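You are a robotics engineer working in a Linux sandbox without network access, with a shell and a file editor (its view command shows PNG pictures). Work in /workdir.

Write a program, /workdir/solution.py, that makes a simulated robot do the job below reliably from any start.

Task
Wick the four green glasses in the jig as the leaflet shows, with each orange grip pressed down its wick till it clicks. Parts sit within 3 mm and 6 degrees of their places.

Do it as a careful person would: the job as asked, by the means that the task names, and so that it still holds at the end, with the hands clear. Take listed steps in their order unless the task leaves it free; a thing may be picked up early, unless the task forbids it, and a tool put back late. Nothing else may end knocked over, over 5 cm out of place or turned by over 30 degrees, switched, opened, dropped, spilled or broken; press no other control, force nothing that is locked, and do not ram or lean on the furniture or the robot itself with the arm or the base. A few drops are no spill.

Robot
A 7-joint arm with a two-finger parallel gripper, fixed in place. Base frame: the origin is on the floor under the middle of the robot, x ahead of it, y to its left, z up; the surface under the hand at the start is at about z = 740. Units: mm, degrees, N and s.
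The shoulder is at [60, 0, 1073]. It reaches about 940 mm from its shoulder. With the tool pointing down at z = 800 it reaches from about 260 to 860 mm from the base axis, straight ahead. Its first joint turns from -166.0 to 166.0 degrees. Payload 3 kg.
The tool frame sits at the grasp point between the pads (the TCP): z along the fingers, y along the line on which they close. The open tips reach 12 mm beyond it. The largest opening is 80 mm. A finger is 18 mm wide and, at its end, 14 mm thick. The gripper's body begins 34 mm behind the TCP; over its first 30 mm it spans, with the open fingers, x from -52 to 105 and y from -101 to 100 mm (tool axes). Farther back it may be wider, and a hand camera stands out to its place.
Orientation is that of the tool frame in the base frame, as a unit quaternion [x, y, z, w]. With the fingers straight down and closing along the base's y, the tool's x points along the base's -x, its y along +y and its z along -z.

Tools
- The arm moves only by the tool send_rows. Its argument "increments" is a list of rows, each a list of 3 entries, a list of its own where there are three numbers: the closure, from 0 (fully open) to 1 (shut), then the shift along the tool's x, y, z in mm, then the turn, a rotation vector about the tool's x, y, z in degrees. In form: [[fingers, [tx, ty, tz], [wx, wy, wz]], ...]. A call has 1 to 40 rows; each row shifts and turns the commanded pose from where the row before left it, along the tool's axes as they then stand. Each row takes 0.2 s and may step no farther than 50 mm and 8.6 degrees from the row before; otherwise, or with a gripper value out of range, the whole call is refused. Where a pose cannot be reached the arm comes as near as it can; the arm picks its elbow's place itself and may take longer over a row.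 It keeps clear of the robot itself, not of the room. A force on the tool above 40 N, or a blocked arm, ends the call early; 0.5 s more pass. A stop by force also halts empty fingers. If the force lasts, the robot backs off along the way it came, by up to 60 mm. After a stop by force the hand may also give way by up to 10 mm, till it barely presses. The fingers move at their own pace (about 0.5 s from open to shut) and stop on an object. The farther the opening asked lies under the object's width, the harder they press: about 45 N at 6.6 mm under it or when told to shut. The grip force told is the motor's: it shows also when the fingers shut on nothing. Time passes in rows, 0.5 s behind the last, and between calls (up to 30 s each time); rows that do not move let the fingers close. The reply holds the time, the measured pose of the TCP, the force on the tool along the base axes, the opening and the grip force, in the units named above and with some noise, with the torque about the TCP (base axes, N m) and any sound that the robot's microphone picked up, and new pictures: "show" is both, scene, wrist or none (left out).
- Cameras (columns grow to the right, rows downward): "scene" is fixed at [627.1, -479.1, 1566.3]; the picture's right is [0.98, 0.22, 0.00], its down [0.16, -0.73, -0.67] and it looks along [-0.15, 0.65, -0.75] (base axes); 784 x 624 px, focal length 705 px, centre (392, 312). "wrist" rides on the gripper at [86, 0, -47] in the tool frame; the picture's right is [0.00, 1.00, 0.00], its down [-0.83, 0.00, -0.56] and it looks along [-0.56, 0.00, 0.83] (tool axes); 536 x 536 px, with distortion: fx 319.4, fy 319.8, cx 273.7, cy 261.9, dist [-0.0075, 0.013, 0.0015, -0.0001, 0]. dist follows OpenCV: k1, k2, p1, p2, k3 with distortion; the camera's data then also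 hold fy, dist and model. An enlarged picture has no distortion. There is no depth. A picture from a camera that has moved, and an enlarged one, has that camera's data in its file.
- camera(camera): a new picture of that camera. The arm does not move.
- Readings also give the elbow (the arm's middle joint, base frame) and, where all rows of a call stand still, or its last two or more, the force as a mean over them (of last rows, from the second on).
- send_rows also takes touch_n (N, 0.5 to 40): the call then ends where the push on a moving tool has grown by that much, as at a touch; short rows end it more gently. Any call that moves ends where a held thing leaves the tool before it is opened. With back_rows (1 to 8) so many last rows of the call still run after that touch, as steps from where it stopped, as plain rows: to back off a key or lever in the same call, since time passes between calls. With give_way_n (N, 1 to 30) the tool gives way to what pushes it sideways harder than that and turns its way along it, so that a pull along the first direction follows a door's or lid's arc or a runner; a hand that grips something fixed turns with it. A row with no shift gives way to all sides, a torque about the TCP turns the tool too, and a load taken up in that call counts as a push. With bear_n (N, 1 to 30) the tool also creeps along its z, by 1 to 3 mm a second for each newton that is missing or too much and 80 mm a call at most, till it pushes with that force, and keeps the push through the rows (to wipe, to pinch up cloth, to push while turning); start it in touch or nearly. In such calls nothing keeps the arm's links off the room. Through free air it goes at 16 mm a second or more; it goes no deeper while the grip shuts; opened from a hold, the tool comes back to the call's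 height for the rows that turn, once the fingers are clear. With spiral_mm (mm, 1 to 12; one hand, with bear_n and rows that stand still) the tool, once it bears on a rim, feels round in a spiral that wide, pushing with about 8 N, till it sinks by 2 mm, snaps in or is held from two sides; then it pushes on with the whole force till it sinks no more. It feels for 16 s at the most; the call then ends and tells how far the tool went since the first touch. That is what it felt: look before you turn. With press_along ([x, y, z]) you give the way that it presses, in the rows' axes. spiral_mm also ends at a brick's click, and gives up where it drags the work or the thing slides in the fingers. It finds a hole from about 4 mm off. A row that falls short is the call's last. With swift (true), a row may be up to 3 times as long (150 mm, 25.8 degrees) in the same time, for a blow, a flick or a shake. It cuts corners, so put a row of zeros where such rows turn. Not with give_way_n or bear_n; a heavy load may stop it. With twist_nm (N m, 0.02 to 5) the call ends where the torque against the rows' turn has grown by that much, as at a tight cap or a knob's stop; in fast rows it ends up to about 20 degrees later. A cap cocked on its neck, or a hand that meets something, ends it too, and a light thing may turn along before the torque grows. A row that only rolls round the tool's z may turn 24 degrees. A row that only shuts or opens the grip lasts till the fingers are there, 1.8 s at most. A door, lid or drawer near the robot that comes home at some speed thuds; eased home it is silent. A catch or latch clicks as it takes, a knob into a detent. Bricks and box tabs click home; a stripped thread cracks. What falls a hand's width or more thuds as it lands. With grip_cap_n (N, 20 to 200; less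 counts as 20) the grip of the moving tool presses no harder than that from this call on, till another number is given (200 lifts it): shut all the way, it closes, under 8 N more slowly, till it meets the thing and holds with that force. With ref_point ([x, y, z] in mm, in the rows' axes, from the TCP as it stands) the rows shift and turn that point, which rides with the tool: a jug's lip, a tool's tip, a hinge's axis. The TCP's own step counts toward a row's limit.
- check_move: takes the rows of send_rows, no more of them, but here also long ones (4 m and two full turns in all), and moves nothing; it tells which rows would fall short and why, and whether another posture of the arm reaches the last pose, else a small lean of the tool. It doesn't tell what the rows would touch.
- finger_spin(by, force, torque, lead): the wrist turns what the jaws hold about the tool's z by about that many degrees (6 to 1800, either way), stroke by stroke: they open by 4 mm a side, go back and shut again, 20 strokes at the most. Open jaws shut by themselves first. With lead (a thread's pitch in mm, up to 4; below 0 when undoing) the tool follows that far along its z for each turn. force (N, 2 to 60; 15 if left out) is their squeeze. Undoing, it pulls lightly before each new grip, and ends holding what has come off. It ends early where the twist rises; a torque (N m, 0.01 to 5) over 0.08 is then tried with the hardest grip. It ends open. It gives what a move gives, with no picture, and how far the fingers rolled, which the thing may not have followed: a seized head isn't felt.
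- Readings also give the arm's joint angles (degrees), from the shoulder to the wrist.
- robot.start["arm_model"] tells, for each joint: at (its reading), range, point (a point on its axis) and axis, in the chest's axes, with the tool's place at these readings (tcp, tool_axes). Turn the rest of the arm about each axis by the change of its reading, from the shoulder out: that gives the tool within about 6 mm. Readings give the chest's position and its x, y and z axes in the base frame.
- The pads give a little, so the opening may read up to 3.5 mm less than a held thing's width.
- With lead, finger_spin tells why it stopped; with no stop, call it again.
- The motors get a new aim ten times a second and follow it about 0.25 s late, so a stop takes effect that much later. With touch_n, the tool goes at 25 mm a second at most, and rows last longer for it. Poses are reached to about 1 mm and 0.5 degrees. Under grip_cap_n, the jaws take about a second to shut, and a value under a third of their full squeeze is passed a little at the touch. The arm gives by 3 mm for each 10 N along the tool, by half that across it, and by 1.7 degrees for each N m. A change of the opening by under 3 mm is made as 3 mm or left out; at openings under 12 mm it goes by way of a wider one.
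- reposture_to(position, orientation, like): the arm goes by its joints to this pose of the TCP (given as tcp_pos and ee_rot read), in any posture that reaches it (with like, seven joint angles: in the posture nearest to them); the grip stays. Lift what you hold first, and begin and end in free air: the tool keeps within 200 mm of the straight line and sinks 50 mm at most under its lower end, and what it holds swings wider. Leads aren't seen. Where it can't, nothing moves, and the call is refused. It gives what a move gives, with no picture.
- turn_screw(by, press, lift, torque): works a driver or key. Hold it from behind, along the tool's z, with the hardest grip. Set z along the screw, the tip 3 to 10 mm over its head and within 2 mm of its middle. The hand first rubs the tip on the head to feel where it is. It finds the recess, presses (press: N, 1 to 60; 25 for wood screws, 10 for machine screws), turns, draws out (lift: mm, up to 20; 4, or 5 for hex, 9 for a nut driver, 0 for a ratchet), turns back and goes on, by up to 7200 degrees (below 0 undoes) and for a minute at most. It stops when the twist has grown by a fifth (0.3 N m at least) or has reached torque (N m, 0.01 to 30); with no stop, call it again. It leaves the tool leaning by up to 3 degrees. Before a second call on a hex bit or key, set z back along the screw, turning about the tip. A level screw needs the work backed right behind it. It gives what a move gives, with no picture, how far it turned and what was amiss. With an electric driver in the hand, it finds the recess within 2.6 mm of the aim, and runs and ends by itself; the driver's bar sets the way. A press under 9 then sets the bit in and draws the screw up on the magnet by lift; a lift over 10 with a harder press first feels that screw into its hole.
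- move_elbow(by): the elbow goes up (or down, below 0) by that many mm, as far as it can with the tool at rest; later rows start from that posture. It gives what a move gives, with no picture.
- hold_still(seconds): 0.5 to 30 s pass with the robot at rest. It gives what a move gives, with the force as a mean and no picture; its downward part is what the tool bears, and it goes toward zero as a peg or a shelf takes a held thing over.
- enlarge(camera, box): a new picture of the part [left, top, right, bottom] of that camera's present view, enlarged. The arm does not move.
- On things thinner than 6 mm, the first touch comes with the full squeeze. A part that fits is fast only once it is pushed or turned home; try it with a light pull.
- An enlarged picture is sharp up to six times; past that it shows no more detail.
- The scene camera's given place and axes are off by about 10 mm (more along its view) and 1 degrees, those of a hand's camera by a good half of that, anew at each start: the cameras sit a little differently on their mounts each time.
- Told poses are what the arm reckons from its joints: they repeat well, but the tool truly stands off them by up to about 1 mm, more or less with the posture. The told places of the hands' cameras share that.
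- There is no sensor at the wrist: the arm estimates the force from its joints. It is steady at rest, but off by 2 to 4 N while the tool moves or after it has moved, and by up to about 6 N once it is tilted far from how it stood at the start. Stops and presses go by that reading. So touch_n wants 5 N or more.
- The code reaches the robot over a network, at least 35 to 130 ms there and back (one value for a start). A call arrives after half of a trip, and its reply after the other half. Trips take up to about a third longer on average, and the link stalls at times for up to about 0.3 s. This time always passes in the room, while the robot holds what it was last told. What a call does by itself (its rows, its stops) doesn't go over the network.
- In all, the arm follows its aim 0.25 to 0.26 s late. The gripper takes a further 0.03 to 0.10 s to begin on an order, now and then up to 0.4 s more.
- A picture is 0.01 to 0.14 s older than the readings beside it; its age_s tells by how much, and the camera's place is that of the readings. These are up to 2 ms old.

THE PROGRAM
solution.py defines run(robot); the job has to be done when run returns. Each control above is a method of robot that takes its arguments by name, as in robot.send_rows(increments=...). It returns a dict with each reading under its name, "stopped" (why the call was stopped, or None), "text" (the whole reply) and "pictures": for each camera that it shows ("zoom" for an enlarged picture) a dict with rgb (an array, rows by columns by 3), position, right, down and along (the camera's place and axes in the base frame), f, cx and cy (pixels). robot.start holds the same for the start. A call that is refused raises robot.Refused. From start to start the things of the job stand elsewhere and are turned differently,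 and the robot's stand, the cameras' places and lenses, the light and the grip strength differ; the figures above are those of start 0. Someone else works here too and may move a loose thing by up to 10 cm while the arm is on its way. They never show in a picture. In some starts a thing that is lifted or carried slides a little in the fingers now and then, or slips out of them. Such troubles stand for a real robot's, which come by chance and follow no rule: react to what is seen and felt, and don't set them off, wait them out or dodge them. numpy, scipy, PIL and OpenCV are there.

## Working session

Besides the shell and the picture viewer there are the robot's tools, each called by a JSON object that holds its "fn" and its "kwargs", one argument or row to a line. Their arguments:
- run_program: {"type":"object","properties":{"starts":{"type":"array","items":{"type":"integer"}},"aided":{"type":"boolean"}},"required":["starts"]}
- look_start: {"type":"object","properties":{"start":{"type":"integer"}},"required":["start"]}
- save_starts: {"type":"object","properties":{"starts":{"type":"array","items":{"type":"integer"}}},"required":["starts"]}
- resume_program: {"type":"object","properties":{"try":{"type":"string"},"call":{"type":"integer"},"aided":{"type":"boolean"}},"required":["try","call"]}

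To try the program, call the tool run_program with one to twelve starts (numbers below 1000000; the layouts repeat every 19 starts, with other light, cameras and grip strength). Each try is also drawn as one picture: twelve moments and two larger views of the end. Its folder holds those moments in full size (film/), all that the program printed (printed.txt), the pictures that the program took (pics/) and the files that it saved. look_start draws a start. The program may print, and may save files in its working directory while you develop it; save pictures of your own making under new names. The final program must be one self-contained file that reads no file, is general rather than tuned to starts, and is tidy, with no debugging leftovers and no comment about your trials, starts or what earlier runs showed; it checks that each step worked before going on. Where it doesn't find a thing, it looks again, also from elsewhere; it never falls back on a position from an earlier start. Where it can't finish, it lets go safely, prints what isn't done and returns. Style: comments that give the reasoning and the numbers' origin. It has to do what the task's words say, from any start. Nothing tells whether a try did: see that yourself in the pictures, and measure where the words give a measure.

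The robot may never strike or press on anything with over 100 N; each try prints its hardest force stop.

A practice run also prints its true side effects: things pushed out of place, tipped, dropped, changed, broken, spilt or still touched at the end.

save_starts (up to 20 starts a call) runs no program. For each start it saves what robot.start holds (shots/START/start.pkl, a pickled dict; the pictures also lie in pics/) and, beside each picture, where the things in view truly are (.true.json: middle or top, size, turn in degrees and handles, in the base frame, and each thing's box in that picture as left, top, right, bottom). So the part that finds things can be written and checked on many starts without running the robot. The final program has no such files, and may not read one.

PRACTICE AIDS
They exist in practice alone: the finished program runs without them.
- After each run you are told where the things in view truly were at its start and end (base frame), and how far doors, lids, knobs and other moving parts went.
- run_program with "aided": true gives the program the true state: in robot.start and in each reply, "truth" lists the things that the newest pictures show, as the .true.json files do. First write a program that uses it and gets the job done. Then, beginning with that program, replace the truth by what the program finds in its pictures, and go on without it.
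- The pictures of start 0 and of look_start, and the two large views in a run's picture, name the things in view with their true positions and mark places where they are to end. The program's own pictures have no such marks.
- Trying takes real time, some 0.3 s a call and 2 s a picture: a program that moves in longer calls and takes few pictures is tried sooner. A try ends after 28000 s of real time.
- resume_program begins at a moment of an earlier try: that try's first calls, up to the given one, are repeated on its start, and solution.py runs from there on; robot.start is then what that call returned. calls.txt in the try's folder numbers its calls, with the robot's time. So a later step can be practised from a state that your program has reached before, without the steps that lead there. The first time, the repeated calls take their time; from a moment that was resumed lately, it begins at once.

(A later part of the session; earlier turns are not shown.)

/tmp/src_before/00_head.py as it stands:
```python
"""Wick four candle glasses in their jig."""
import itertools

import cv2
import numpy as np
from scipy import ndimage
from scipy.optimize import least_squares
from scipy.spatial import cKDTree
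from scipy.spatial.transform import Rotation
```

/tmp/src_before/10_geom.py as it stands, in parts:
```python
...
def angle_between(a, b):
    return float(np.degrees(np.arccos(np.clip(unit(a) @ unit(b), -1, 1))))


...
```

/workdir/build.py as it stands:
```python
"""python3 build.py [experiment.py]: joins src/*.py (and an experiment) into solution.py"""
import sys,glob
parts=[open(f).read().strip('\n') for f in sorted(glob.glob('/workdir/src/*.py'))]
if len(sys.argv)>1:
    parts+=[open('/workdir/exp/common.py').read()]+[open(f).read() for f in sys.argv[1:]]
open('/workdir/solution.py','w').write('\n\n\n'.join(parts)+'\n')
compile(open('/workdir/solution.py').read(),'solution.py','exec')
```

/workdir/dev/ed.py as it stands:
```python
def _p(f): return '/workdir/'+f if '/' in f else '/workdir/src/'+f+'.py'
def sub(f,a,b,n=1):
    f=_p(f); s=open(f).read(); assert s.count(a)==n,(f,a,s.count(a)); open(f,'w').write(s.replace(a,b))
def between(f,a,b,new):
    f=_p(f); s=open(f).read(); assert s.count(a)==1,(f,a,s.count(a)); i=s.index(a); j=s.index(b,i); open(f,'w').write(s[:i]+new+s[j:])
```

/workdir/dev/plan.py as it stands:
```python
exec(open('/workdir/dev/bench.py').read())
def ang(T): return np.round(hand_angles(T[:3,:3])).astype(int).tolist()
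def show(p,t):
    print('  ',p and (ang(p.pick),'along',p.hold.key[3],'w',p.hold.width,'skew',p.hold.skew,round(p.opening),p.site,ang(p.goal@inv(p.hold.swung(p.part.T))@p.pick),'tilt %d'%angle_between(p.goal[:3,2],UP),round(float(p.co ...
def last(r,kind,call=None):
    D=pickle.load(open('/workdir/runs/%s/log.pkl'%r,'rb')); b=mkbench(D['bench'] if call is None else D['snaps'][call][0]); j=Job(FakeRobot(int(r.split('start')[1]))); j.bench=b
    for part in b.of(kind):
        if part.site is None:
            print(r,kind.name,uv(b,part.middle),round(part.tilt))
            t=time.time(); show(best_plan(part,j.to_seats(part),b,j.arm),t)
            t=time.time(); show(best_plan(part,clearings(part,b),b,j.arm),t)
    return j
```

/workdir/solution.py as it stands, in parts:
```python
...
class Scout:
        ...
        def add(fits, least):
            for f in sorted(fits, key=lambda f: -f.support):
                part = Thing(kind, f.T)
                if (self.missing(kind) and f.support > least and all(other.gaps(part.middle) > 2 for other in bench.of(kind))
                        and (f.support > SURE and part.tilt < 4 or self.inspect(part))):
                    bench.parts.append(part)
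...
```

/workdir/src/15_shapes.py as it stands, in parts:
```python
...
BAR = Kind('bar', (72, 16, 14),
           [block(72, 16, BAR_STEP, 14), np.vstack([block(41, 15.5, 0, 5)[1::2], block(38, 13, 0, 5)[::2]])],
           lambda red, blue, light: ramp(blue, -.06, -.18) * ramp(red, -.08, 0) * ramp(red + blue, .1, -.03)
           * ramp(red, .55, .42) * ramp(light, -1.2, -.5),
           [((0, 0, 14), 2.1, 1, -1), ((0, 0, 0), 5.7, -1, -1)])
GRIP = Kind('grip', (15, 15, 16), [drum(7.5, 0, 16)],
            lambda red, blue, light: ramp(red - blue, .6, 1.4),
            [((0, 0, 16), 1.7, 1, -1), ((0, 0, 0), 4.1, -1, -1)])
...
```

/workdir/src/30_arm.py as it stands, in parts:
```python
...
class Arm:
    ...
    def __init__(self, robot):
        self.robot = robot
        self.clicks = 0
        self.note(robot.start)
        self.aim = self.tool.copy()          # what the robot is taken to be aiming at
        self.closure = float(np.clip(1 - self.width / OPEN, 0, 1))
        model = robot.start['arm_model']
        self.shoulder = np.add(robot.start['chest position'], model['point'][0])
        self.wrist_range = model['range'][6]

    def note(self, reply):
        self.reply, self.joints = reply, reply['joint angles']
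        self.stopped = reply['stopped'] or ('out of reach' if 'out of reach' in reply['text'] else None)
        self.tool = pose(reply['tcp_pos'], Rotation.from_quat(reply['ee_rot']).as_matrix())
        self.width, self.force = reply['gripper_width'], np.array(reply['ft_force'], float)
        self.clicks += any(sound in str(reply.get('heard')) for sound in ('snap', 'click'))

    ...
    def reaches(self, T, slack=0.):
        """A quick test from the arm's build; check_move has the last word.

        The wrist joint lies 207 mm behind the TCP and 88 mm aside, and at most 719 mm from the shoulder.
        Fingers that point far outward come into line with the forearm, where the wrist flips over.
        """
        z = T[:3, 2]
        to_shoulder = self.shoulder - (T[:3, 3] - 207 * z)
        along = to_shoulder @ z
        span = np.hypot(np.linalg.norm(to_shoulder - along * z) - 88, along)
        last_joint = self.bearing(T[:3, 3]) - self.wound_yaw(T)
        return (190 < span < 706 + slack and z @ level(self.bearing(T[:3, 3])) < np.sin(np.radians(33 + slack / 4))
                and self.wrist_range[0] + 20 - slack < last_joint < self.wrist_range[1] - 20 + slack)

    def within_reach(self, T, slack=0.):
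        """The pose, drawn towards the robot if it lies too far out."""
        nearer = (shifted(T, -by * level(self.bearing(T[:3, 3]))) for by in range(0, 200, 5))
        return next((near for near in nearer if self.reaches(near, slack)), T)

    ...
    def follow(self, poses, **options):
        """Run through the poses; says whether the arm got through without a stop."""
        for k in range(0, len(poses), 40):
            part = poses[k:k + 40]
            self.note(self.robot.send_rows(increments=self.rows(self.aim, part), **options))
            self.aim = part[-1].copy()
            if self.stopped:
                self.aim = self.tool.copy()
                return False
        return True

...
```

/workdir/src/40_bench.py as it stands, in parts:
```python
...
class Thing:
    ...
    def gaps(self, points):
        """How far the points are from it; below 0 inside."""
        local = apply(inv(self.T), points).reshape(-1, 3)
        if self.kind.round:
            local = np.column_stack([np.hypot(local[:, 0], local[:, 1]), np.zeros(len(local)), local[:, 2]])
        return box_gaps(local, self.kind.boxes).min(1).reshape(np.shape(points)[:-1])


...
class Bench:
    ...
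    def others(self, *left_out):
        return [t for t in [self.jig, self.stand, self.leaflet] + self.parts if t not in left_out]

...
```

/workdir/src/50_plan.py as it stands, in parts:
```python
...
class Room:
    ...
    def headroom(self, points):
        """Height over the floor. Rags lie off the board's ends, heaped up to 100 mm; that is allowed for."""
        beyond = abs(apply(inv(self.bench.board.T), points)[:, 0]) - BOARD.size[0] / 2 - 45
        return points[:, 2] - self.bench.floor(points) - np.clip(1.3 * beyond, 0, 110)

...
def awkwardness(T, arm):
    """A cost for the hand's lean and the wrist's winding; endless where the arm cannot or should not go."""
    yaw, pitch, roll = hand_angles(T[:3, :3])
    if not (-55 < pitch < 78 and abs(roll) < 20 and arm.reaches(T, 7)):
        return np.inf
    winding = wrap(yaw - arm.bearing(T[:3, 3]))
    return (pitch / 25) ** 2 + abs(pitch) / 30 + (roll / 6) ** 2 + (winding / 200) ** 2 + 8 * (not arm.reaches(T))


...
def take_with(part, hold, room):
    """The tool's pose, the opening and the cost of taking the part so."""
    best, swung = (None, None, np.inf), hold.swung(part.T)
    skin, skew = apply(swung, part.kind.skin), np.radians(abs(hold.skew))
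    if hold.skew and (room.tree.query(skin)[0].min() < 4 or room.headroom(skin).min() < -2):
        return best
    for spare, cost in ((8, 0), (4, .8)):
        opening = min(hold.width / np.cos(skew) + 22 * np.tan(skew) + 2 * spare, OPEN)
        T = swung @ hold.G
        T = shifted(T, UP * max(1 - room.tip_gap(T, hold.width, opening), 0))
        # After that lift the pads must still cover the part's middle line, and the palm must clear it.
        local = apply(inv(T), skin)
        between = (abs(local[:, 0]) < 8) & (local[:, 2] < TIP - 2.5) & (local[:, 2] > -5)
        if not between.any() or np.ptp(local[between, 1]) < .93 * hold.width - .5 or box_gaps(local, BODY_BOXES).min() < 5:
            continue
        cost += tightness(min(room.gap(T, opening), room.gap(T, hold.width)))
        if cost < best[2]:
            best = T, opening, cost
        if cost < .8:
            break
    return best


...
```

```bash
cd /workdir; cp -r src /tmp/src_bak_ctx; python3 - <<'E'
exec(open('/workdir/dev/ed.py').read())
sub('30_arm',"""        self.clicks = 0
        self.note(robot.start)
""","""        self.clicks = 0
        self.balked = []                     # poses that the arm has failed to reach
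        self.note(robot.start)
""")
sub('30_arm','''"""A quick test from the arm's build; check_move has the last word.''','''"""A quick test from the arm's build.''')
sub('30_arm',"""    def within_reach(self, T, slack=0.):""","""    def has_balked(self, T):
        \"\"\"Whether the arm has fallen short of much the same pose before, as where it would meet its own body.\"\"\"
        return any(angle_between(T[:3, 2], B[:3, 2]) < 12 and np.linalg.norm((T - B)[:2, 3]) < 80 for B in self.balked)

    def within_reach(self, T, slack=0.):""")
sub('30_arm',"""            if self.stopped:
                self.aim = self.tool.copy()
""","""            if self.stopped:
                self.balked += poses[-1:] * ('out of reach' in self.stopped)
                self.aim = self.tool.copy()
""")
sub('50_plan',"""    return (pitch / 25) ** 2 + abs(pitch) / 30 + (roll / 6) ** 2 + (winding / 200) ** 2 + 8 * (not arm.reaches(T))
""","""    doubt = 8 * (not arm.reaches(T)) + 40 * arm.has_balked(T)
    return (pitch / 25) ** 2 + abs(pitch) / 30 + (roll / 6) ** 2 + (winding / 200) ** 2 + doubt
""")
E
cat src/40_bench.py; cat src/15_shapes.py
```

```text
# ---------------------------------------------------------------- what stands where

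TABLE_GUESS = 740.          # the task's figure; the pictures then give the true height
SURE, FAIR = .8, .55        # shares of an outline that are found: no need to look further; the thing is there
SITES = range(len(POCKETS))


class Thing:
    def __init__(self, kind, T):
        self.kind, self.T = kind, T
        self.site = None            # the pocket at which it is seated
        self.moves = 0              # how often it has been set down for a new hold
        self.doubted = False        # it needs a close look
        self.confirmed = False      # it was doubted and has had that look
        self.handy = False          # the hand will get at it when its turn comes

    @property
    def middle(self):
        return apply(self.T, self.kind.middle)

    @property
    def tilt(self):
        return angle_between(self.T[:3, 2], UP)

    @property
    def top(self):
        return self.T[2, 3] + self.kind.size[2]

    def skin(self):
        return apply(self.T, self.kind.skin)

    def covers(self, points, margin=0.):
        """Which points lie over or under this level thing."""
        local = abs(apply(inv(self.T), points)[..., :2])
        if self.kind.round:
            return np.linalg.norm(local, axis=-1) < self.kind.size[0] / 2 + margin
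        return (local < np.array(self.kind.size[:2]) / 2 + margin).all(-1)

    def gaps(self, points):
        """How far the points are from it; below 0 inside."""
        local = apply(inv(self.T), points).reshape(-1, 3)
        if self.kind.round:
            local = np.column_stack([np.hypot(local[:, 0], local[:, 1]), np.zeros(len(local)), local[:, 2]])
        return box_gaps(local, self.kind.boxes).min(1).reshape(np.shape(points)[:-1])


def box_gaps(points, boxes):
    """Signed distances, points by boxes."""
    d = np.maximum(boxes[:, 0] - points[:, None], points[:, None] - boxes[:, 1])
    return np.linalg.norm(np.maximum(d, 0), axis=-1) + np.minimum(d.max(-1), 0)


def best_of(fits):
    return max(fits, key=lambda f: f.support, default=Fit(np.eye(4), 0., [], 0.))


def find_block(kind, views, chart, floor, z_spread):
    """The board, the jig or the stand: found on the chart by its colour and size, then fitted."""
    score, angles = chart.match(*chart.gather(views, kind.stands_out, floor + kind.size[2]), *kind.size[:2], 12)
    # The table's own edge runs close beside the board's, so guesses to either side are tried too.
    best = best_of(fit(kind, flat([*p[:2], floor] + aside * level(yaw + 90), yaw), views, 10, [15, 15, z_spread, .05, .05, 4])
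                   for p, yaw, _ in chart.peaks(score, angles, .12, 40, 2) for aside in (0, -12, 12))
    return Thing(kind, best.T) if best.support > .45 else None


def find_leaflet(points, views, board):
    """The leaflet as a thing. It is the one steep plane full of detail near the board."""
    table = board.T[2, 3]
    points = points[(points[:, 2] > table + 25) & board.covers(points, 250)]
    if len(points) < 30:
        return None
    best = np.zeros(len(points), bool)
    for a, b, c in points[np.random.default_rng(0).integers(len(points), size=(400, 3))]:
        normal = np.cross(b - a, c - a)
        if np.linalg.norm(normal) > 100 and abs(unit(normal)[2]) < .8:
            near = abs((points - a) @ unit(normal)) < 2.5
            best = near if near.sum() > best.sum() else best
    if best.sum() < 25:
        return None
    centre = points[best].mean(0)
    normal = np.linalg.svd(points[best] - centre, full_matrices=False)[2][2]
    normal *= np.sign(normal[2])
    along = unit(np.cross(UP, normal))
    up = np.cross(normal, along)
    foot = centre + up * (table - centre[2]) / up[2]
    # Its ends are where a strip along its white foot steps down to the table's tone, a sheet's width apart.
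    u, n = np.arange(-460., 461., 2.), int(LEAFLET.size[0] / 2)
    strip = foot + u[:, None] * along + np.arange(6., 24., 4.)[:, None, None] * up
    total, count = np.zeros(len(u)), np.zeros(len(u))
    for view in views:
        seen = view.sees(strip)
        total += (sample(view.tones[2], view.pixels(strip)) * seen).sum(0)
        count += seen.sum(0)
    rise = ndimage.gaussian_filter1d(np.interp(u, u[count > 0], total[count > 0] / count[count > 0]), 1.5, order=1)
    inside = (points[best] - foot) @ along
    allowed = (u[:-n] < np.percentile(inside, 2) + 5) & (u[n:] > np.percentile(inside, 98) - 5)
    middle = u[np.argmax(rise[:-n] - rise[n:] + allowed)] + n
    return Thing(LEAFLET, pose(foot + middle * along, np.column_stack([along, -normal, up])))


class Bench:
    """The board with all that stands on it and by it."""

    def __init__(self, board, jig, stand, leaflet):
        self.board, self.jig, self.stand, self.leaflet = board, jig, stand, leaflet
        self.parts = []
        self.clicked = set()        # the sites whose grip has clicked

    def of(self, kind):
        return [part for part in self.parts if part.kind is kind]

    def at(self, kind, site):
        return next((part for part in self.of(kind) if part.site == site), None)

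    def next_kind(self, site):
        """What the site needs next; None if it has all."""
        return next((kind for kind in SEATS if not self.at(kind, site)), None)

    def seat(self, kind, site):
        """Where that part belongs; the glass sets the axis for the rest. Bars lie across the jig."""
        T, glass = self.jig.T @ flat((POCKETS[site], 0, SEATS[kind]), 90), self.at(GLASS, site)
        return T if kind is GLASS or glass is None else pose((*glass.T[:2, 3], T[2, 3]), T[:3, :3])

    def homes(self, kind):
        """The seats, and for wicks also the stand's holes."""
        holes = [self.stand.T @ pose((x, 0, STAND_FLOOR)) for x in STAND_HOLES if kind is WICK]
        return holes + [self.seat(kind, site) for site in SITES]

    def sits(self, part, site):
        """Whether the part is in its seat there. A grip counts as soon as it is on the wick.

        Places are measured to about 2 mm. Only a wick can stand upright a little beside its seat.
        What a grip has locked together is not taken apart over a near miss.
        """
        offset, slack = inv(self.seat(part.kind, site)) @ part.T, 2 if site in self.clicked else 1
        return (np.hypot(*offset[:2, 3]) < slack * (3 if part.kind is WICK else 5.5) and part.tilt < slack * 4
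                and -3 < offset[2, 3] / slack < (12 if part.kind is GRIP else 2)
                and (part.kind.round or abs(offset[1, 0]) < slack * np.sin(np.radians(5))))

    def settle(self):
        """Work out anew which parts are seated, from the glasses upward."""
        for part in self.parts:
            part.site = None
        for kind, site in itertools.product(SEATS, SITES):
            for part in self.of(kind):
                if self.next_kind(site) is kind and self.sits(part, site):
                    part.site = site

    def in_the_way(self, site):
        """The loose parts in or over that pocket."""
        glass = Thing(GLASS, self.seat(GLASS, site))
        return [part for part in self.parts if part.site is None and glass.covers(part.skin()).any()]

    def floor(self, points, below=-np.inf):
        """The height of the table, board, jig or stand under each point, or of a seated part that ends below that."""
        z = np.full(np.shape(points)[:-1], self.board.T[2, 3])
        for thing in (self.board, self.jig, self.stand):
            z[thing.covers(points)] = thing.top
        for site in SITES:
            seat = self.seat(GLASS, site)[:3, 3]
            z[np.linalg.norm(points[..., :2] - seat[:2], axis=-1) < 27] = seat[2]
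        for part in self.of(GLASS) + self.of(BAR):
            if part.site is not None and part.top < below:
                z[part.covers(points)] = part.top
        return z

    def rested(self, kind, R, middle):
        """The pose of a part so turned, let down from that place until it meets something."""
        T = pose(middle - R @ kind.middle, R)
        skin = apply(T, kind.skin)
        return shifted(T, UP * (self.floor(skin, middle[2] + 3) - skin[:, 2]).max())

    def others(self, *left_out):
        return [t for t in [self.jig, self.stand, self.leaflet] + self.parts if t not in left_out]

    def blockers(self, near, *left_out):
        """What may hide that place from the camera. Glass hides nothing."""
        return [(t.T, t.kind.boxes) for t in self.others(*left_out) if t.kind is not GLASS and t.gaps(near) < 160]

    def spot(self, kind, views):
        """Places that show the kind's colour in a patch of its size: (place, heading, score)."""
        length, width, height, cell = (40, 40, 20, 4.) if kind is GLASS else (*kind.size[:2], 10, 2.)
        # Parts can have dropped off the board, but the table ends 15 mm before its near edge.
        half = np.array(BOARD.size[:2]) / 2
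        charts = [Chart(self.board.T, -half - (50, 15), half + (50, 80), cell)]
        charts[0].points[..., 2] = self.floor(charts[0].points) + height
        if kind is not GLASS and self.at(GLASS, 0):         # or they lie on top of the glasses
            charts.append(Chart(shifted(self.jig.T, UP * SEATS[GRIP]), (-200, -80), (200, 80), cell))
        found = []
        for chart in charts:
            values, count = chart.gather(views, kind.stands_out, chart.points[..., 2], [(self.leaflet.T, LEAFLET.boxes)])
            # Known parts need no finding, and the stand is of much the same wood as the bars.
            for thing in [part for part in self.of(kind) if part.tilt < 4] + [self.stand] * (kind is BAR):
                count[thing.covers(chart.points, 5) & (chart.points[..., 2] < thing.top + 30)] = 0
            found += chart.peaks(*chart.match(values, count, length, width, width / 3, kind.round), .2, .9 * width, 12)
        return found

    def propped(self, part):
        """Whether the part stands on a step or touches something, so that it could rest at a slant."""
        skin = part.skin()
        foot = skin[skin[:, 2] < skin[:, 2].min() + 16]
        return np.ptp(self.floor(foot)) > 3 or any(thing.gaps(skin).min() < 2 for thing in self.others()
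                                                   if np.linalg.norm(thing.middle - part.middle) > 6)

    def refit(self, kind, T, views, blockers):
        """A fit that keeps to the height and the lean of a pose in which the part can rest."""
        if kind is WICK:
            return fit(kind, T, views, 3, [1, 1, .5, 1, 1, .01], blockers, pivot=T[:3, 3])
        return fit(kind, T, views, 2 + kind.size[2] / 9, [6, 6, 1.2, .3, .3, 10], blockers)

    def stray_wicks(self, views, *left_out):
        """Fits of the wicks that these views show besides the known ones, however they lie."""
        known = [thing for thing in self.others(*left_out) if thing.kind is not GLASS]

        def allowed(points):
            return (self.board.covers(points, 80) & (points[:, 2] > self.floor(points) - 1)
                    & np.all([thing.gaps(points) > (4 if thing.kind is WICK else 0) for thing in known], 0))
        fits = []
        for ends in find_threads(views, self.board.T[2, 3], self.jig.T[2, 3] + 130, allowed):
            # The tab may be at either end, and either end may be hidden.
            guesses = [pose(start, swing(UP, b - a)) for a, b in (ends, ends[::-1])
                       for start in (a, a - 4 * unit(b - a), b - WICK.size[2] * unit(b - a))]
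            blockers = self.blockers(ends.mean(0), *left_out)
            fits.append(best_of(fit(WICK, T, views, 4, [2, 2, 5, 3, 3, .01], blockers, T[:3, :3]) for T in guesses))
        return fits

    def make_out(self, kind, place, yaw, views, *left_out, upright_only=False):
        """The best fit of a part at about that place: at home or upright if that fits well, else however it may rest."""
        span, blockers = 6 + kind.size[2] / 3, self.blockers(place, *left_out)

        def guess(R):
            T, score = slide(kind, self.rested(kind, R, place), views, span, blockers)
            return score, self.rested(kind, R, apply(T, kind.middle))

        def free(T):
            f = fit(kind, T, views, span / 3, [6, 6, 7, 12, 12, 10], blockers)
            part = Thing(kind, f.T)
            if self.propped(part):
                return f
            # On a flat floor it can only stand, lie or stand on its head.
            R = f.T[:3, :3]
            face = R[2] * (abs(R[2]) == abs(R[2]).max()) if not kind.round or abs(R[2, 2]) > .7 else R[2] * (1, 1, 0)
            return self.refit(kind, self.rested(kind, swing(R @ face, UP) @ R, part.middle), views, blockers)
        upright = turn([0, 0, yaw])
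        rests = [T for T in self.homes(kind) if np.linalg.norm(apply(T, kind.middle) - place) < 22]
        best = best_of(self.refit(kind, T, views, blockers) for T in rests + [self.rested(kind, upright, place) if kind is WICK else guess(upright)[1]])
        if best.support > SURE or upright_only:
            return best
        if kind is WICK:
            other = best_of(f for f in self.stray_wicks(views, *left_out) if Thing(kind, f.T).gaps(place) < 25)
        else:
            turns = [turn(tilt * level(yaw + a)) @ upright for tilt in ((0, 22, 90) if kind is GLASS else (0, 90, 180))
                     for a in (range(0, 360, 30 if kind.round else 180) if tilt % 180 else [0])]
            if kind is BAR:         # one end may rest on the jig or the stand
                turns = [turn(slope * level(yaw + 90)) @ R for R in turns for slope in (0, -26, 26)]
            other = best_of(map(free, [best.T] + [T for _, T in sorted(map(guess, turns), key=lambda g: -g[0])[:6]]))
        # A free fit always does a little better than a bound one.
        return other if other.support > best.support + .06 else best
# ---------------------------------------------------------------- the kit and the hand
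# Sizes in mm, measured on the kit. A thing's origin is the middle of its underside, z is its up.

def ramp(x, zero, one):
    return np.clip((x - zero) / (one - zero), 0, 1)


def drum(radius, low, high, top_radius=None):
    return np.vstack([ring(radius, low), ring(top_radius or radius, high)])


def block(length, width, low, high):
    return corners((-length / 2, -width / 2, low), (length / 2, width / 2, high))


class Kind:
    """A sort of thing: its convex pieces, its mouths and measures of a pixel's tones.

    A mouth is (middle, radius, 1 on top or -1 below, -1 if darker than its rim or 1 if lighter).
    looks (or else also) rises by 1 or more across a clear edge into it; stands_out tells it from all else (0 to 1).
    """

    def __init__(self, name, size, pieces, looks, mouths=(), stands_out=None, also=None, faint_below=-1.):
        self.name, self.size, self.pieces, self.mouths = name, size, pieces, mouths
        self.looks, self.stands_out, self.also = looks, stands_out or looks, also
        self.faint_below = faint_below        # its outline is often unseen below this height
        self.round = size[0] == size[1]
        self.middle = np.array([0, 0, size[2] / 2])
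        self.boxes = np.array([(piece.min(0), piece.max(0)) for piece in pieces])
        self.skin = np.vstack([skin_of(piece) for piece in pieces])

    def worth(self, T, points):
        """How much these points of its outline count."""
        return np.where(apply(inv(T), points)[:, 2] < self.faint_below, .25, 1.)

    def pinched(self, direction, share):
        """The same kind as it looks between the pads, which press it narrower along that direction."""
        kind = copy.copy(self)
        kind.also = self.also or (lambda red, blue, light: light / .3)         # so close, a lit face washes out to white
        kind.pieces = [piece - (1 - share) * np.outer(piece @ direction, direction) for piece in self.pieces]
        return kind


def skin_of(piece, gap=3.5):
    """Points on the surface of a block or drum, for clearance checks."""
    low, high = piece.min(0), piece.max(0)
    gap = max(gap, (high - low).max() / 70)
    axes = [np.linspace(a, b, int(np.ceil((b - a) / gap)) + 1) for a, b in zip(low, high)]
    grid = np.stack(np.meshgrid(*axes, indexing='ij'), -1).reshape(-1, 3)
    if len(piece) == 8:
        return grid[((grid == low) | (grid == high)).any(1)]
    lids = grid[((grid[:, 2] == low[2]) | (grid[:, 2] == high[2])) & (np.hypot(grid[:, 0], grid[:, 1]) < high[0])]
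    return np.vstack([lids] + [ring(high[0], z, max(6, int(7 * high[0] / gap))) for z in axes[2]])


POCKETS = 82. * np.array([-1.5, -.5, .5, 1.5])      # along the jig
STAND_HOLES = 44. * np.array([-1.5, -.5, .5, 1.5])
STAND_FLOOR = 6.                                    # where a wick's tab rests in the stand
RECESS = 3.                                         # how far the seat of the tab lies under the glass's floor
BAR_STEP = 5.                                       # the step under a bar, which drops into the glass

# Tones are natural logs against the grey board: red = R/G, blue = B/G, light = G. The limits lie
# about half way between each material and its neighbours (red, blue, light):
# jig .5 -.3 -.3; stand .35 -.5 .5; bar .13 -.3 .8; grip .65 -1.3 .3; table .13 0 .4; mat -.4 0 .3.
BOARD = Kind('board', (800, 330, 12), [block(800, 330, 11.9, 12)],
             lambda red, blue, light: -(light / 2 + 3 * abs(red + .03)) / .3,
             stands_out=lambda red, blue, light: ramp(light / 2 + 3 * abs(red + .03), .8, -.1))
JIG = Kind('jig', (345, 85, 28), [block(345, 85, 2, 28)],
           lambda red, blue, light: ramp(red, .15, .35) * ramp(light, .7, .3) * ramp(blue, -.9, -.6),
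           [((x, 0, 26), 26, 1, -1) for x in POCKETS])
STAND = Kind('stand', (180, 42, 32), [block(180, 42, 0, 32)],
             lambda red, blue, light: ramp(red, .1, .25) * ramp(blue, -.15, -.35) * ramp(light, -.7, -.3),
             [((x, 0, 31), 8.7, 1, -1) for x in STAND_HOLES])
LEAFLET = Kind('leaflet', (420, 2, 300), [block(424, 2, 0, 300)], None)         # an A3 sheet on a card
# Glass takes red and light away from whatever lies behind it, but where it is seen at a graze it mirrors the board.
GLASS = Kind('glass', (52, 52, 62), [drum(25, 0, 62, 26)],
             lambda red, blue, light: -(light + red) / .15,
             [((0, 0, 62), 26, 1, 1), ((0, 0, 62), 23, 1, 1)],
             stands_out=lambda red, blue, light: ramp(red, -.1, -.3) * ramp(light, .15, -.15),
             also=lambda red, blue, light: -np.sqrt(red ** 2 + blue ** 2 + (light + .2) ** 2 / 4) / .15, faint_below=40.)
WICK = Kind('wick', (15, 15, 95), [drum(1.5, 4, 92), drum(7.5, 0, 1), drum(1.5, 92, 95, .7)],
            lambda red, blue, light: (light + blue) / .25)
TAB = Kind('tab', (15, 15, 1), [drum(7.5, 0, .6)], WICK.looks)
BAR = Kind('bar', (72, 16, 14),
           [block(72, 16, BAR_STEP, 14), np.vstack([block(41, 15.5, 0, 5)[1::2], block(38, 13, 0, 5)[::2]])],
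           lambda red, blue, light: ramp(blue, -.06, -.18) * ramp(red, -.08, 0) * ramp(red + blue, .1, -.03)
           * ramp(red, .55, .42) * ramp(light, -1.2, -.5),
           [((0, 0, 14), 2.1, 1, -1), ((0, 0, 0), 5.7, -1, -1)])
GRIP = Kind('grip', (15, 15, 16), [drum(7.5, 0, 16)],
            lambda red, blue, light: ramp(red - blue, .6, 1.4),
            [((0, 0, 16), 1.7, 1, -1), ((0, 0, 0), 4.1, -1, -1)])

# How high each part's underside ends above the jig's, in the leaflet's order: the pocket's floor,
# the recess in the glass's floor, the glass's rim less the bar's step, the bar's top.
SEATS = {GLASS: 14., WICK: 21., BAR: 71., GRIP: 85.}

TIP = 12.      # the fingertips' reach beyond the TCP
OPEN = 80.     # the widest opening
PAD = np.array([0., 0., 3.])       # the middle of the pads, which are 18 mm square


def finger_boxes(opening):
    """Low and high corners in the tool's axes: each finger's pad, slanting neck and root."""
    half = opening / 2
    one = np.array([[(-9, half, -6), (9, half + 14, TIP)],
                    [(-10, half, -15), (10, half + 20, -6)],
                    [(-11, half, -34), (11, half + 26, -15)]], float)
    other = one * [1, -1, 1]
    other[:, :, 1] = other[:, ::-1, 1]
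    return np.vstack([one, other])


# The rest of the hand, measured in the scene camera: palm, housing, the box on its back,
# the camera and its stalk, the flange with its handle, the wrist.
BODY_BOXES = np.array([[(-21, -103, -60), (21, 103, -34)],
                       [(-28, -103, -118), (28, 103, -60)],
                       [(-56, -18, -85), (-20, 18, -45)],
                       [(73, -15, -88), (112, 15, -49)],
                       [(20, -8, -104), (80, 8, -66)],
                       [(-50, -105, -160), (50, 105, -110)],
                       [(-60, -60, -300), (60, 60, -160)]], float)
```

```bash
cd /workdir; python3 - <<'E'
exec(open('/workdir/dev/ed.py').read())
sub('50_plan',"""    if hold.skew and (room.tree.query(skin)[0].min() < 4 or room.headroom(skin).min() < -2):
        return best
    for spare, cost in ((8, 0), (4, .8)):
""","""    # A part that swings a few mm too far only slips along between the pads; still, that is a last resort.
    brush = max(4 - min(thing.gaps(skin).min() for thing in room.bench.others(part)), 0) if hold.skew else 0
    if brush > 8:
        return best
    for spare, cost in ((8, 3 * brush), (4, 3 * brush + .8)):
""")
E
python3 build.py; cat > /tmp/t1.py <<'E'
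exec(open('/workdir/dev/plan.py').read())
last('029_start71',BAR,464)
last('027_start72',GRIP)
last('027_start70',GRIP)
E
timeout 500 python3 /tmp/t1.py; head -20 dev/bench.py
```

```text
029_start71 bar [63.4, 75.4, 7.3] 180
   None 10.6s
   ([50, 15, 0], 'along', -24, 'w', 16, 'skew', -40, 47, None, [60, 15, 0], 'tilt 180', 110.4) 8.7s
"""helpers: rebuild a bench from a log"""
exec(open('/workdir/dev/log.py').read())
K={k.name:k for k in (BOARD,JIG,STAND,LEAFLET,GLASS,WICK,BAR,GRIP)}
def mkbench(L):
    T=[Thing(K[n],X) for n,X,s in L]
    for t,(n,X,s) in zip(T,L): t.site=s
    b=Bench(*T[:4]); b.parts=T[4:]; return b
class FakeRobot:
    def __init__(s,start): s.start=pickle.load(open('/workdir/shots/%d/start.pkl'%(start%19),'rb'))
def uv(b,p): return np.round(apply(inv(b.jig.T),p),1).tolist()
```

```bash
cd /workdir; awk 'length>125 {print FILENAME": "FNR": "length}' src/*.py; python3 -m pyflakes solution.py 2>&1 | head; python3 - <<'E'
import ast,re,collections
s=open('/workdir/solution.py').read(); t=ast.parse(s)
names=set()
for n in ast.walk(t):
    if isinstance(n,(ast.FunctionDef,ast.ClassDef)): names.add(n.name)
    if isinstance(n,ast.Name) and isinstance(n.ctx,ast.Store): names.add(n.id)
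    if isinstance(n,ast.Attribute) and isinstance(n.ctx,ast.Store): names.add(n.attr)
    if isinstance(n,ast.alias): names.add((n.asname or n.name).split('.')[0])
    if isinstance(n,ast.arg): names.add(n.arg)
use=collections.Counter()
for n in ast.walk(t):
    if isinstance(n,ast.Name) and isinstance(n.ctx,ast.Load): use[n.id]+=1
    if isinstance(n,ast.Attribute) and isinstance(n.ctx,ast.Load): use[n.attr]+=1
print([n for n in names if not use[n]])
E
cat src/00_head.py src/10_geom.py src/20_view.py
```

```text
src/40_bench.py: 61: 126
src/40_bench.py: 246: 152
src/50_plan.py: 195: 136
src/50_plan.py: 240: 133
src/60_job.py: 39: 128
src/60_job.py: 68: 126
src/60_job.py: 160: 127
src/60_job.py: 178: 127
src/60_job.py: 208: 134
src/60_job.py: 225: 131
src/70_work.py: 209: 142
src/70_work.py: 270: 128
src/70_work.py: 271: 131
src/70_work.py: 298: 126
src/70_work.py: 302: 126
python3.13: No module named pyflakes
['_', 'run']
"""Wick four candle glasses in their jig."""
import copy
import itertools

import cv2
import numpy as np
from scipy import ndimage
from scipy.optimize import least_squares
from scipy.spatial import cKDTree
from scipy.spatial.transform import Rotation
# ---------------------------------------------------------------- poses (4 x 4, mm and degrees)

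UP = np.array([0., 0., 1.])


def unit(v):
    return np.asarray(v, float) / np.linalg.norm(v)


def turn(rotvec):
    return Rotation.from_rotvec(np.asarray(rotvec, float), degrees=True).as_matrix()


def turn_of(R):
    return Rotation.from_matrix(R).as_rotvec(degrees=True)


def pose(p=(0, 0, 0), R=None):
    T = np.eye(4)
    T[:3, 3] = p
    if R is not None:
        T[:3, :3] = R
    return T


def inv(T):
    return pose(-T[:3, :3].T @ T[:3, 3], T[:3, :3].T)


def apply(T, points):
    return np.asarray(points, float) @ T[:3, :3].T + T[:3, 3]


def shifted(T, by):
    return pose(T[:3, 3] + by, T[:3, :3])


def flat(p, yaw):
    """Pose of something that stands upright at p."""
    return pose(p, turn([0, 0, yaw]))


def heading(v):
    return float(np.degrees(np.arctan2(v[1], v[0])))


def level(yaw):
    """The horizontal unit vector with that heading."""
    return np.array([np.cos(np.radians(yaw)), np.sin(np.radians(yaw)), 0.])


def wrap(angle):
    return (angle + 180.) % 360. - 180.


def angle_between(a, b):
    return float(np.degrees(np.arccos(np.clip(unit(a) @ unit(b), -1, 1))))


def swing(a, b):
    """The least turn that takes direction a to direction b."""
    axis = np.cross(a, b)
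    if np.linalg.norm(axis) < 1e-9:
        axis = np.cross(a, [.6, .48, .64])
    return turn(unit(axis) * angle_between(a, b))


def hand(yaw, pitch=0., roll=0.):
    """Tool axes: fingers down, camera looking towards yaw. Pitch above 0 lifts the camera's side."""
    return turn([0, 0, yaw]) @ np.diag([-1., 1., -1.]) @ turn([0, pitch, 0]) @ turn([roll, 0, 0])


def hand_angles(R):
    """Yaw, pitch and roll as hand() takes them."""
    yaw, pitch, roll = Rotation.from_matrix(R @ np.diag([-1., 1., -1.])).as_euler('ZYX', degrees=True)
    return yaw, pitch, -roll


def ring(radius, z, n=48):
    a = np.linspace(0, 2 * np.pi, n, endpoint=False)
    return np.stack([radius * np.cos(a), radius * np.sin(a), np.full(n, float(z))], 1)


def corners(low, high):
    return np.array(list(itertools.product(*zip(low, high))), float)
# ---------------------------------------------------------------- pictures

class View:
    """An enlarged (so undistorted) hand-camera picture and the place it was taken from."""

    def __init__(self, picture, eye, opening):
        self.rgb, self.eye_unit = picture['rgb'], eye
        self.f = float(picture['f'])
        # The told centre counts from the picture's corner; arrays count from the first pixel's middle.
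        self.centre = np.array([picture['cx'], picture['cy']], float) - .5
        self.told = camera_pose(picture)
        self.tool = self.told @ inv(eye.told_mount)
        self.hand = [(self.tool, np.vstack([finger_boxes(opening) + np.array([[-.7], [.7]]), BODY_BOXES[:1]]))]
        self.update()

    def update(self):
        """Take over the camera's latest calibration."""
        self.pose = self.told @ self.eye_unit.fix
        self.eye = self.pose[:3, 3]
        self.smooth = cv2.GaussianBlur(self.rgb.astype(np.float32), (0, 0), .8)
        log = np.log(self.smooth + 4) - np.log(self.eye_unit.grey + 4).astype(np.float32)
        self.tones = (log[..., 0] - log[..., 1], log[..., 2] - log[..., 1], log[..., 1])
        self.maps = {}

    def rated(self, measure):
        """The picture under one of a kind's measures."""
        if measure not in self.maps:
            self.maps[measure] = measure(*self.tones).astype(np.float32)
        return self.maps[measure]

    def scale(self, points):
        """Millimetres per pixel at these points."""
        return np.maximum((np.asarray(points, float) - self.eye) @ self.pose[:3, 2], 1.) / self.f

    def pixels(self, points):
        c = (np.asarray(points, float) - self.eye) @ self.pose[:3, :3]
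        return self.centre + self.f * c[..., :2] / np.maximum(c[..., 2:], 1.)

    def rays(self, pixels):
        d = (np.asarray(pixels, float) - self.centre) / self.f
        return np.concatenate([d, np.ones_like(d[..., :1])], -1) @ self.pose[:3, :3].T

    def sees(self, points, blockers=(), border=2.):
        """Which points lie in the picture, hidden neither by the hand nor by a blocker's box."""
        points = np.asarray(points, float)
        px = self.pixels(points)
        seen = ((px >= border) & (px <= np.array(self.rgb.shape[1::-1]) - 1 - border)).all(-1)
        seen[seen] = in_sight(self.eye, points[seen], [*self.hand, *blockers])
        return seen

    def at_height(self, points, z):
        """Where the lines of sight to these points cross that height."""
        return self.eye + (points - self.eye) * (z - self.eye[2]) / (points[..., 2:] - self.eye[2])


def in_sight(eye, points, blockers):
    """Which points no box hides from the eye. A blocker is a pose and its boxes."""
    free = np.ones(len(points), bool)
    for T, boxes in blockers:
        start, way = apply(inv(T), eye), (points - eye) @ T[:3, :3]
        way[way == 0] = 1e-9
        for low, high in boxes:
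            a, b = (low - start) / way, (high - start) / way
            enter, leave = np.minimum(a, b).max(-1), np.maximum(a, b).min(-1)
            free &= ~((enter < leave) & (enter < 1) & (leave > 0))
    return free


def camera_pose(picture):
    u, _, vt = np.linalg.svd(np.array([picture['right'], picture['down'], picture['along']], float).T)
    return pose(picture['position'], u @ vt)


def sample(image, pixels):
    pixels = np.asarray(pixels, np.float32)
    return cv2.remap(image, pixels[..., 0], pixels[..., 1], cv2.INTER_LINEAR, borderMode=cv2.BORDER_REPLICATE)


def calibrate(views):
    """How the hand camera truly sits against its told place, and the scene points that tell it.

    Rays to the same detail from two poses have to meet. The unknowns are the mount's six errors and,
    held near zero, each view's own six (the arm's reckoning: about 0.3 mm and 0.04 degrees).
    """
    sift = cv2.SIFT_create(1500, contrastThreshold=.015)
    found = []
    for view in views:
        keys, marks = sift.detectAndCompute(cv2.cvtColor(view.rgb, cv2.COLOR_RGB2GRAY), None)
        # OpenCV's SIFT reports places a quarter of a pixel too far right and down.
        d = (np.array([key.pt for key in keys]).reshape(-1, 2) - .25 - view.centre) / view.f
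        found.append((np.column_stack([d, np.ones(len(d))]), marks))
    rows = []
    for i, j in itertools.combinations(range(len(views)), 2):
        if min(len(found[i][0]), len(found[j][0])) > 2:
            rows += [(i, j, *found[i][0][a.queryIdx], *found[j][0][a.trainIdx])
                     for a, b in cv2.BFMatcher().knnMatch(found[i][1], found[j][1], k=2)
                     if a.distance < .7 * b.distance]
    pairs = np.array(rows).reshape(-1, 8)
    told = np.array([view.told for view in views])
    spread = np.array([8.] * 3 + [.8] * 3 + ([.3] * 3 + [.04] * 3) * len(views))

    def meet(x, pairs):
        x = x.reshape(-1, 6)
        errors = np.tile(np.eye(4), (len(x), 1, 1))
        errors[:, :3, :3], errors[:, :3, 3] = turn(x[:, 3:]), x[:, :3]
        cameras = told @ errors[0] @ errors[1:]
        A, B = cameras[pairs[:, 0].astype(int)], cameras[pairs[:, 1].astype(int)]
        a = np.einsum('nij,nj->ni', A[:, :3, :3], pairs[:, 2:5])
        b = np.einsum('nij,nj->ni', B[:, :3, :3], pairs[:, 5:8])
        base, normal = B[:, :3, 3] - A[:, :3, 3], np.cross(a, b)
        square = (normal ** 2).sum(1) + 1e-12
        far_a = (np.cross(base, b) * normal).sum(1) / square
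        far_b = (np.cross(base, a) * normal).sum(1) / square
        miss = (normal * base).sum(1) / np.sqrt(square) * views[0].f / (np.hypot(far_a, far_b) + 1e-6)
        return miss, np.minimum(far_a, far_b), A[:, :3, 3] + a * far_a[:, None]

    x, good = np.zeros(len(spread)), pairs
    for limit, usual in ((18, 2.), (2, .3), (1, .25)):          # pixels
        miss, far, _ = meet(x, pairs)
        good = pairs[(abs(miss) < limit) & (far > 120) & (far < 2000)]
        if len(good) < 150:
            return None

        def cost(x):
            e = meet(x, good)[0] / usual
            return np.concatenate([np.sign(e) * np.sqrt(np.log1p(e * e)), x / spread])
        x = least_squares(cost, x, x_scale=spread, max_nfev=15).x
    miss, _, points = meet(x, good)
    return pose(x[:3], turn(x[3:6])), points[abs(miss) < .5]
```

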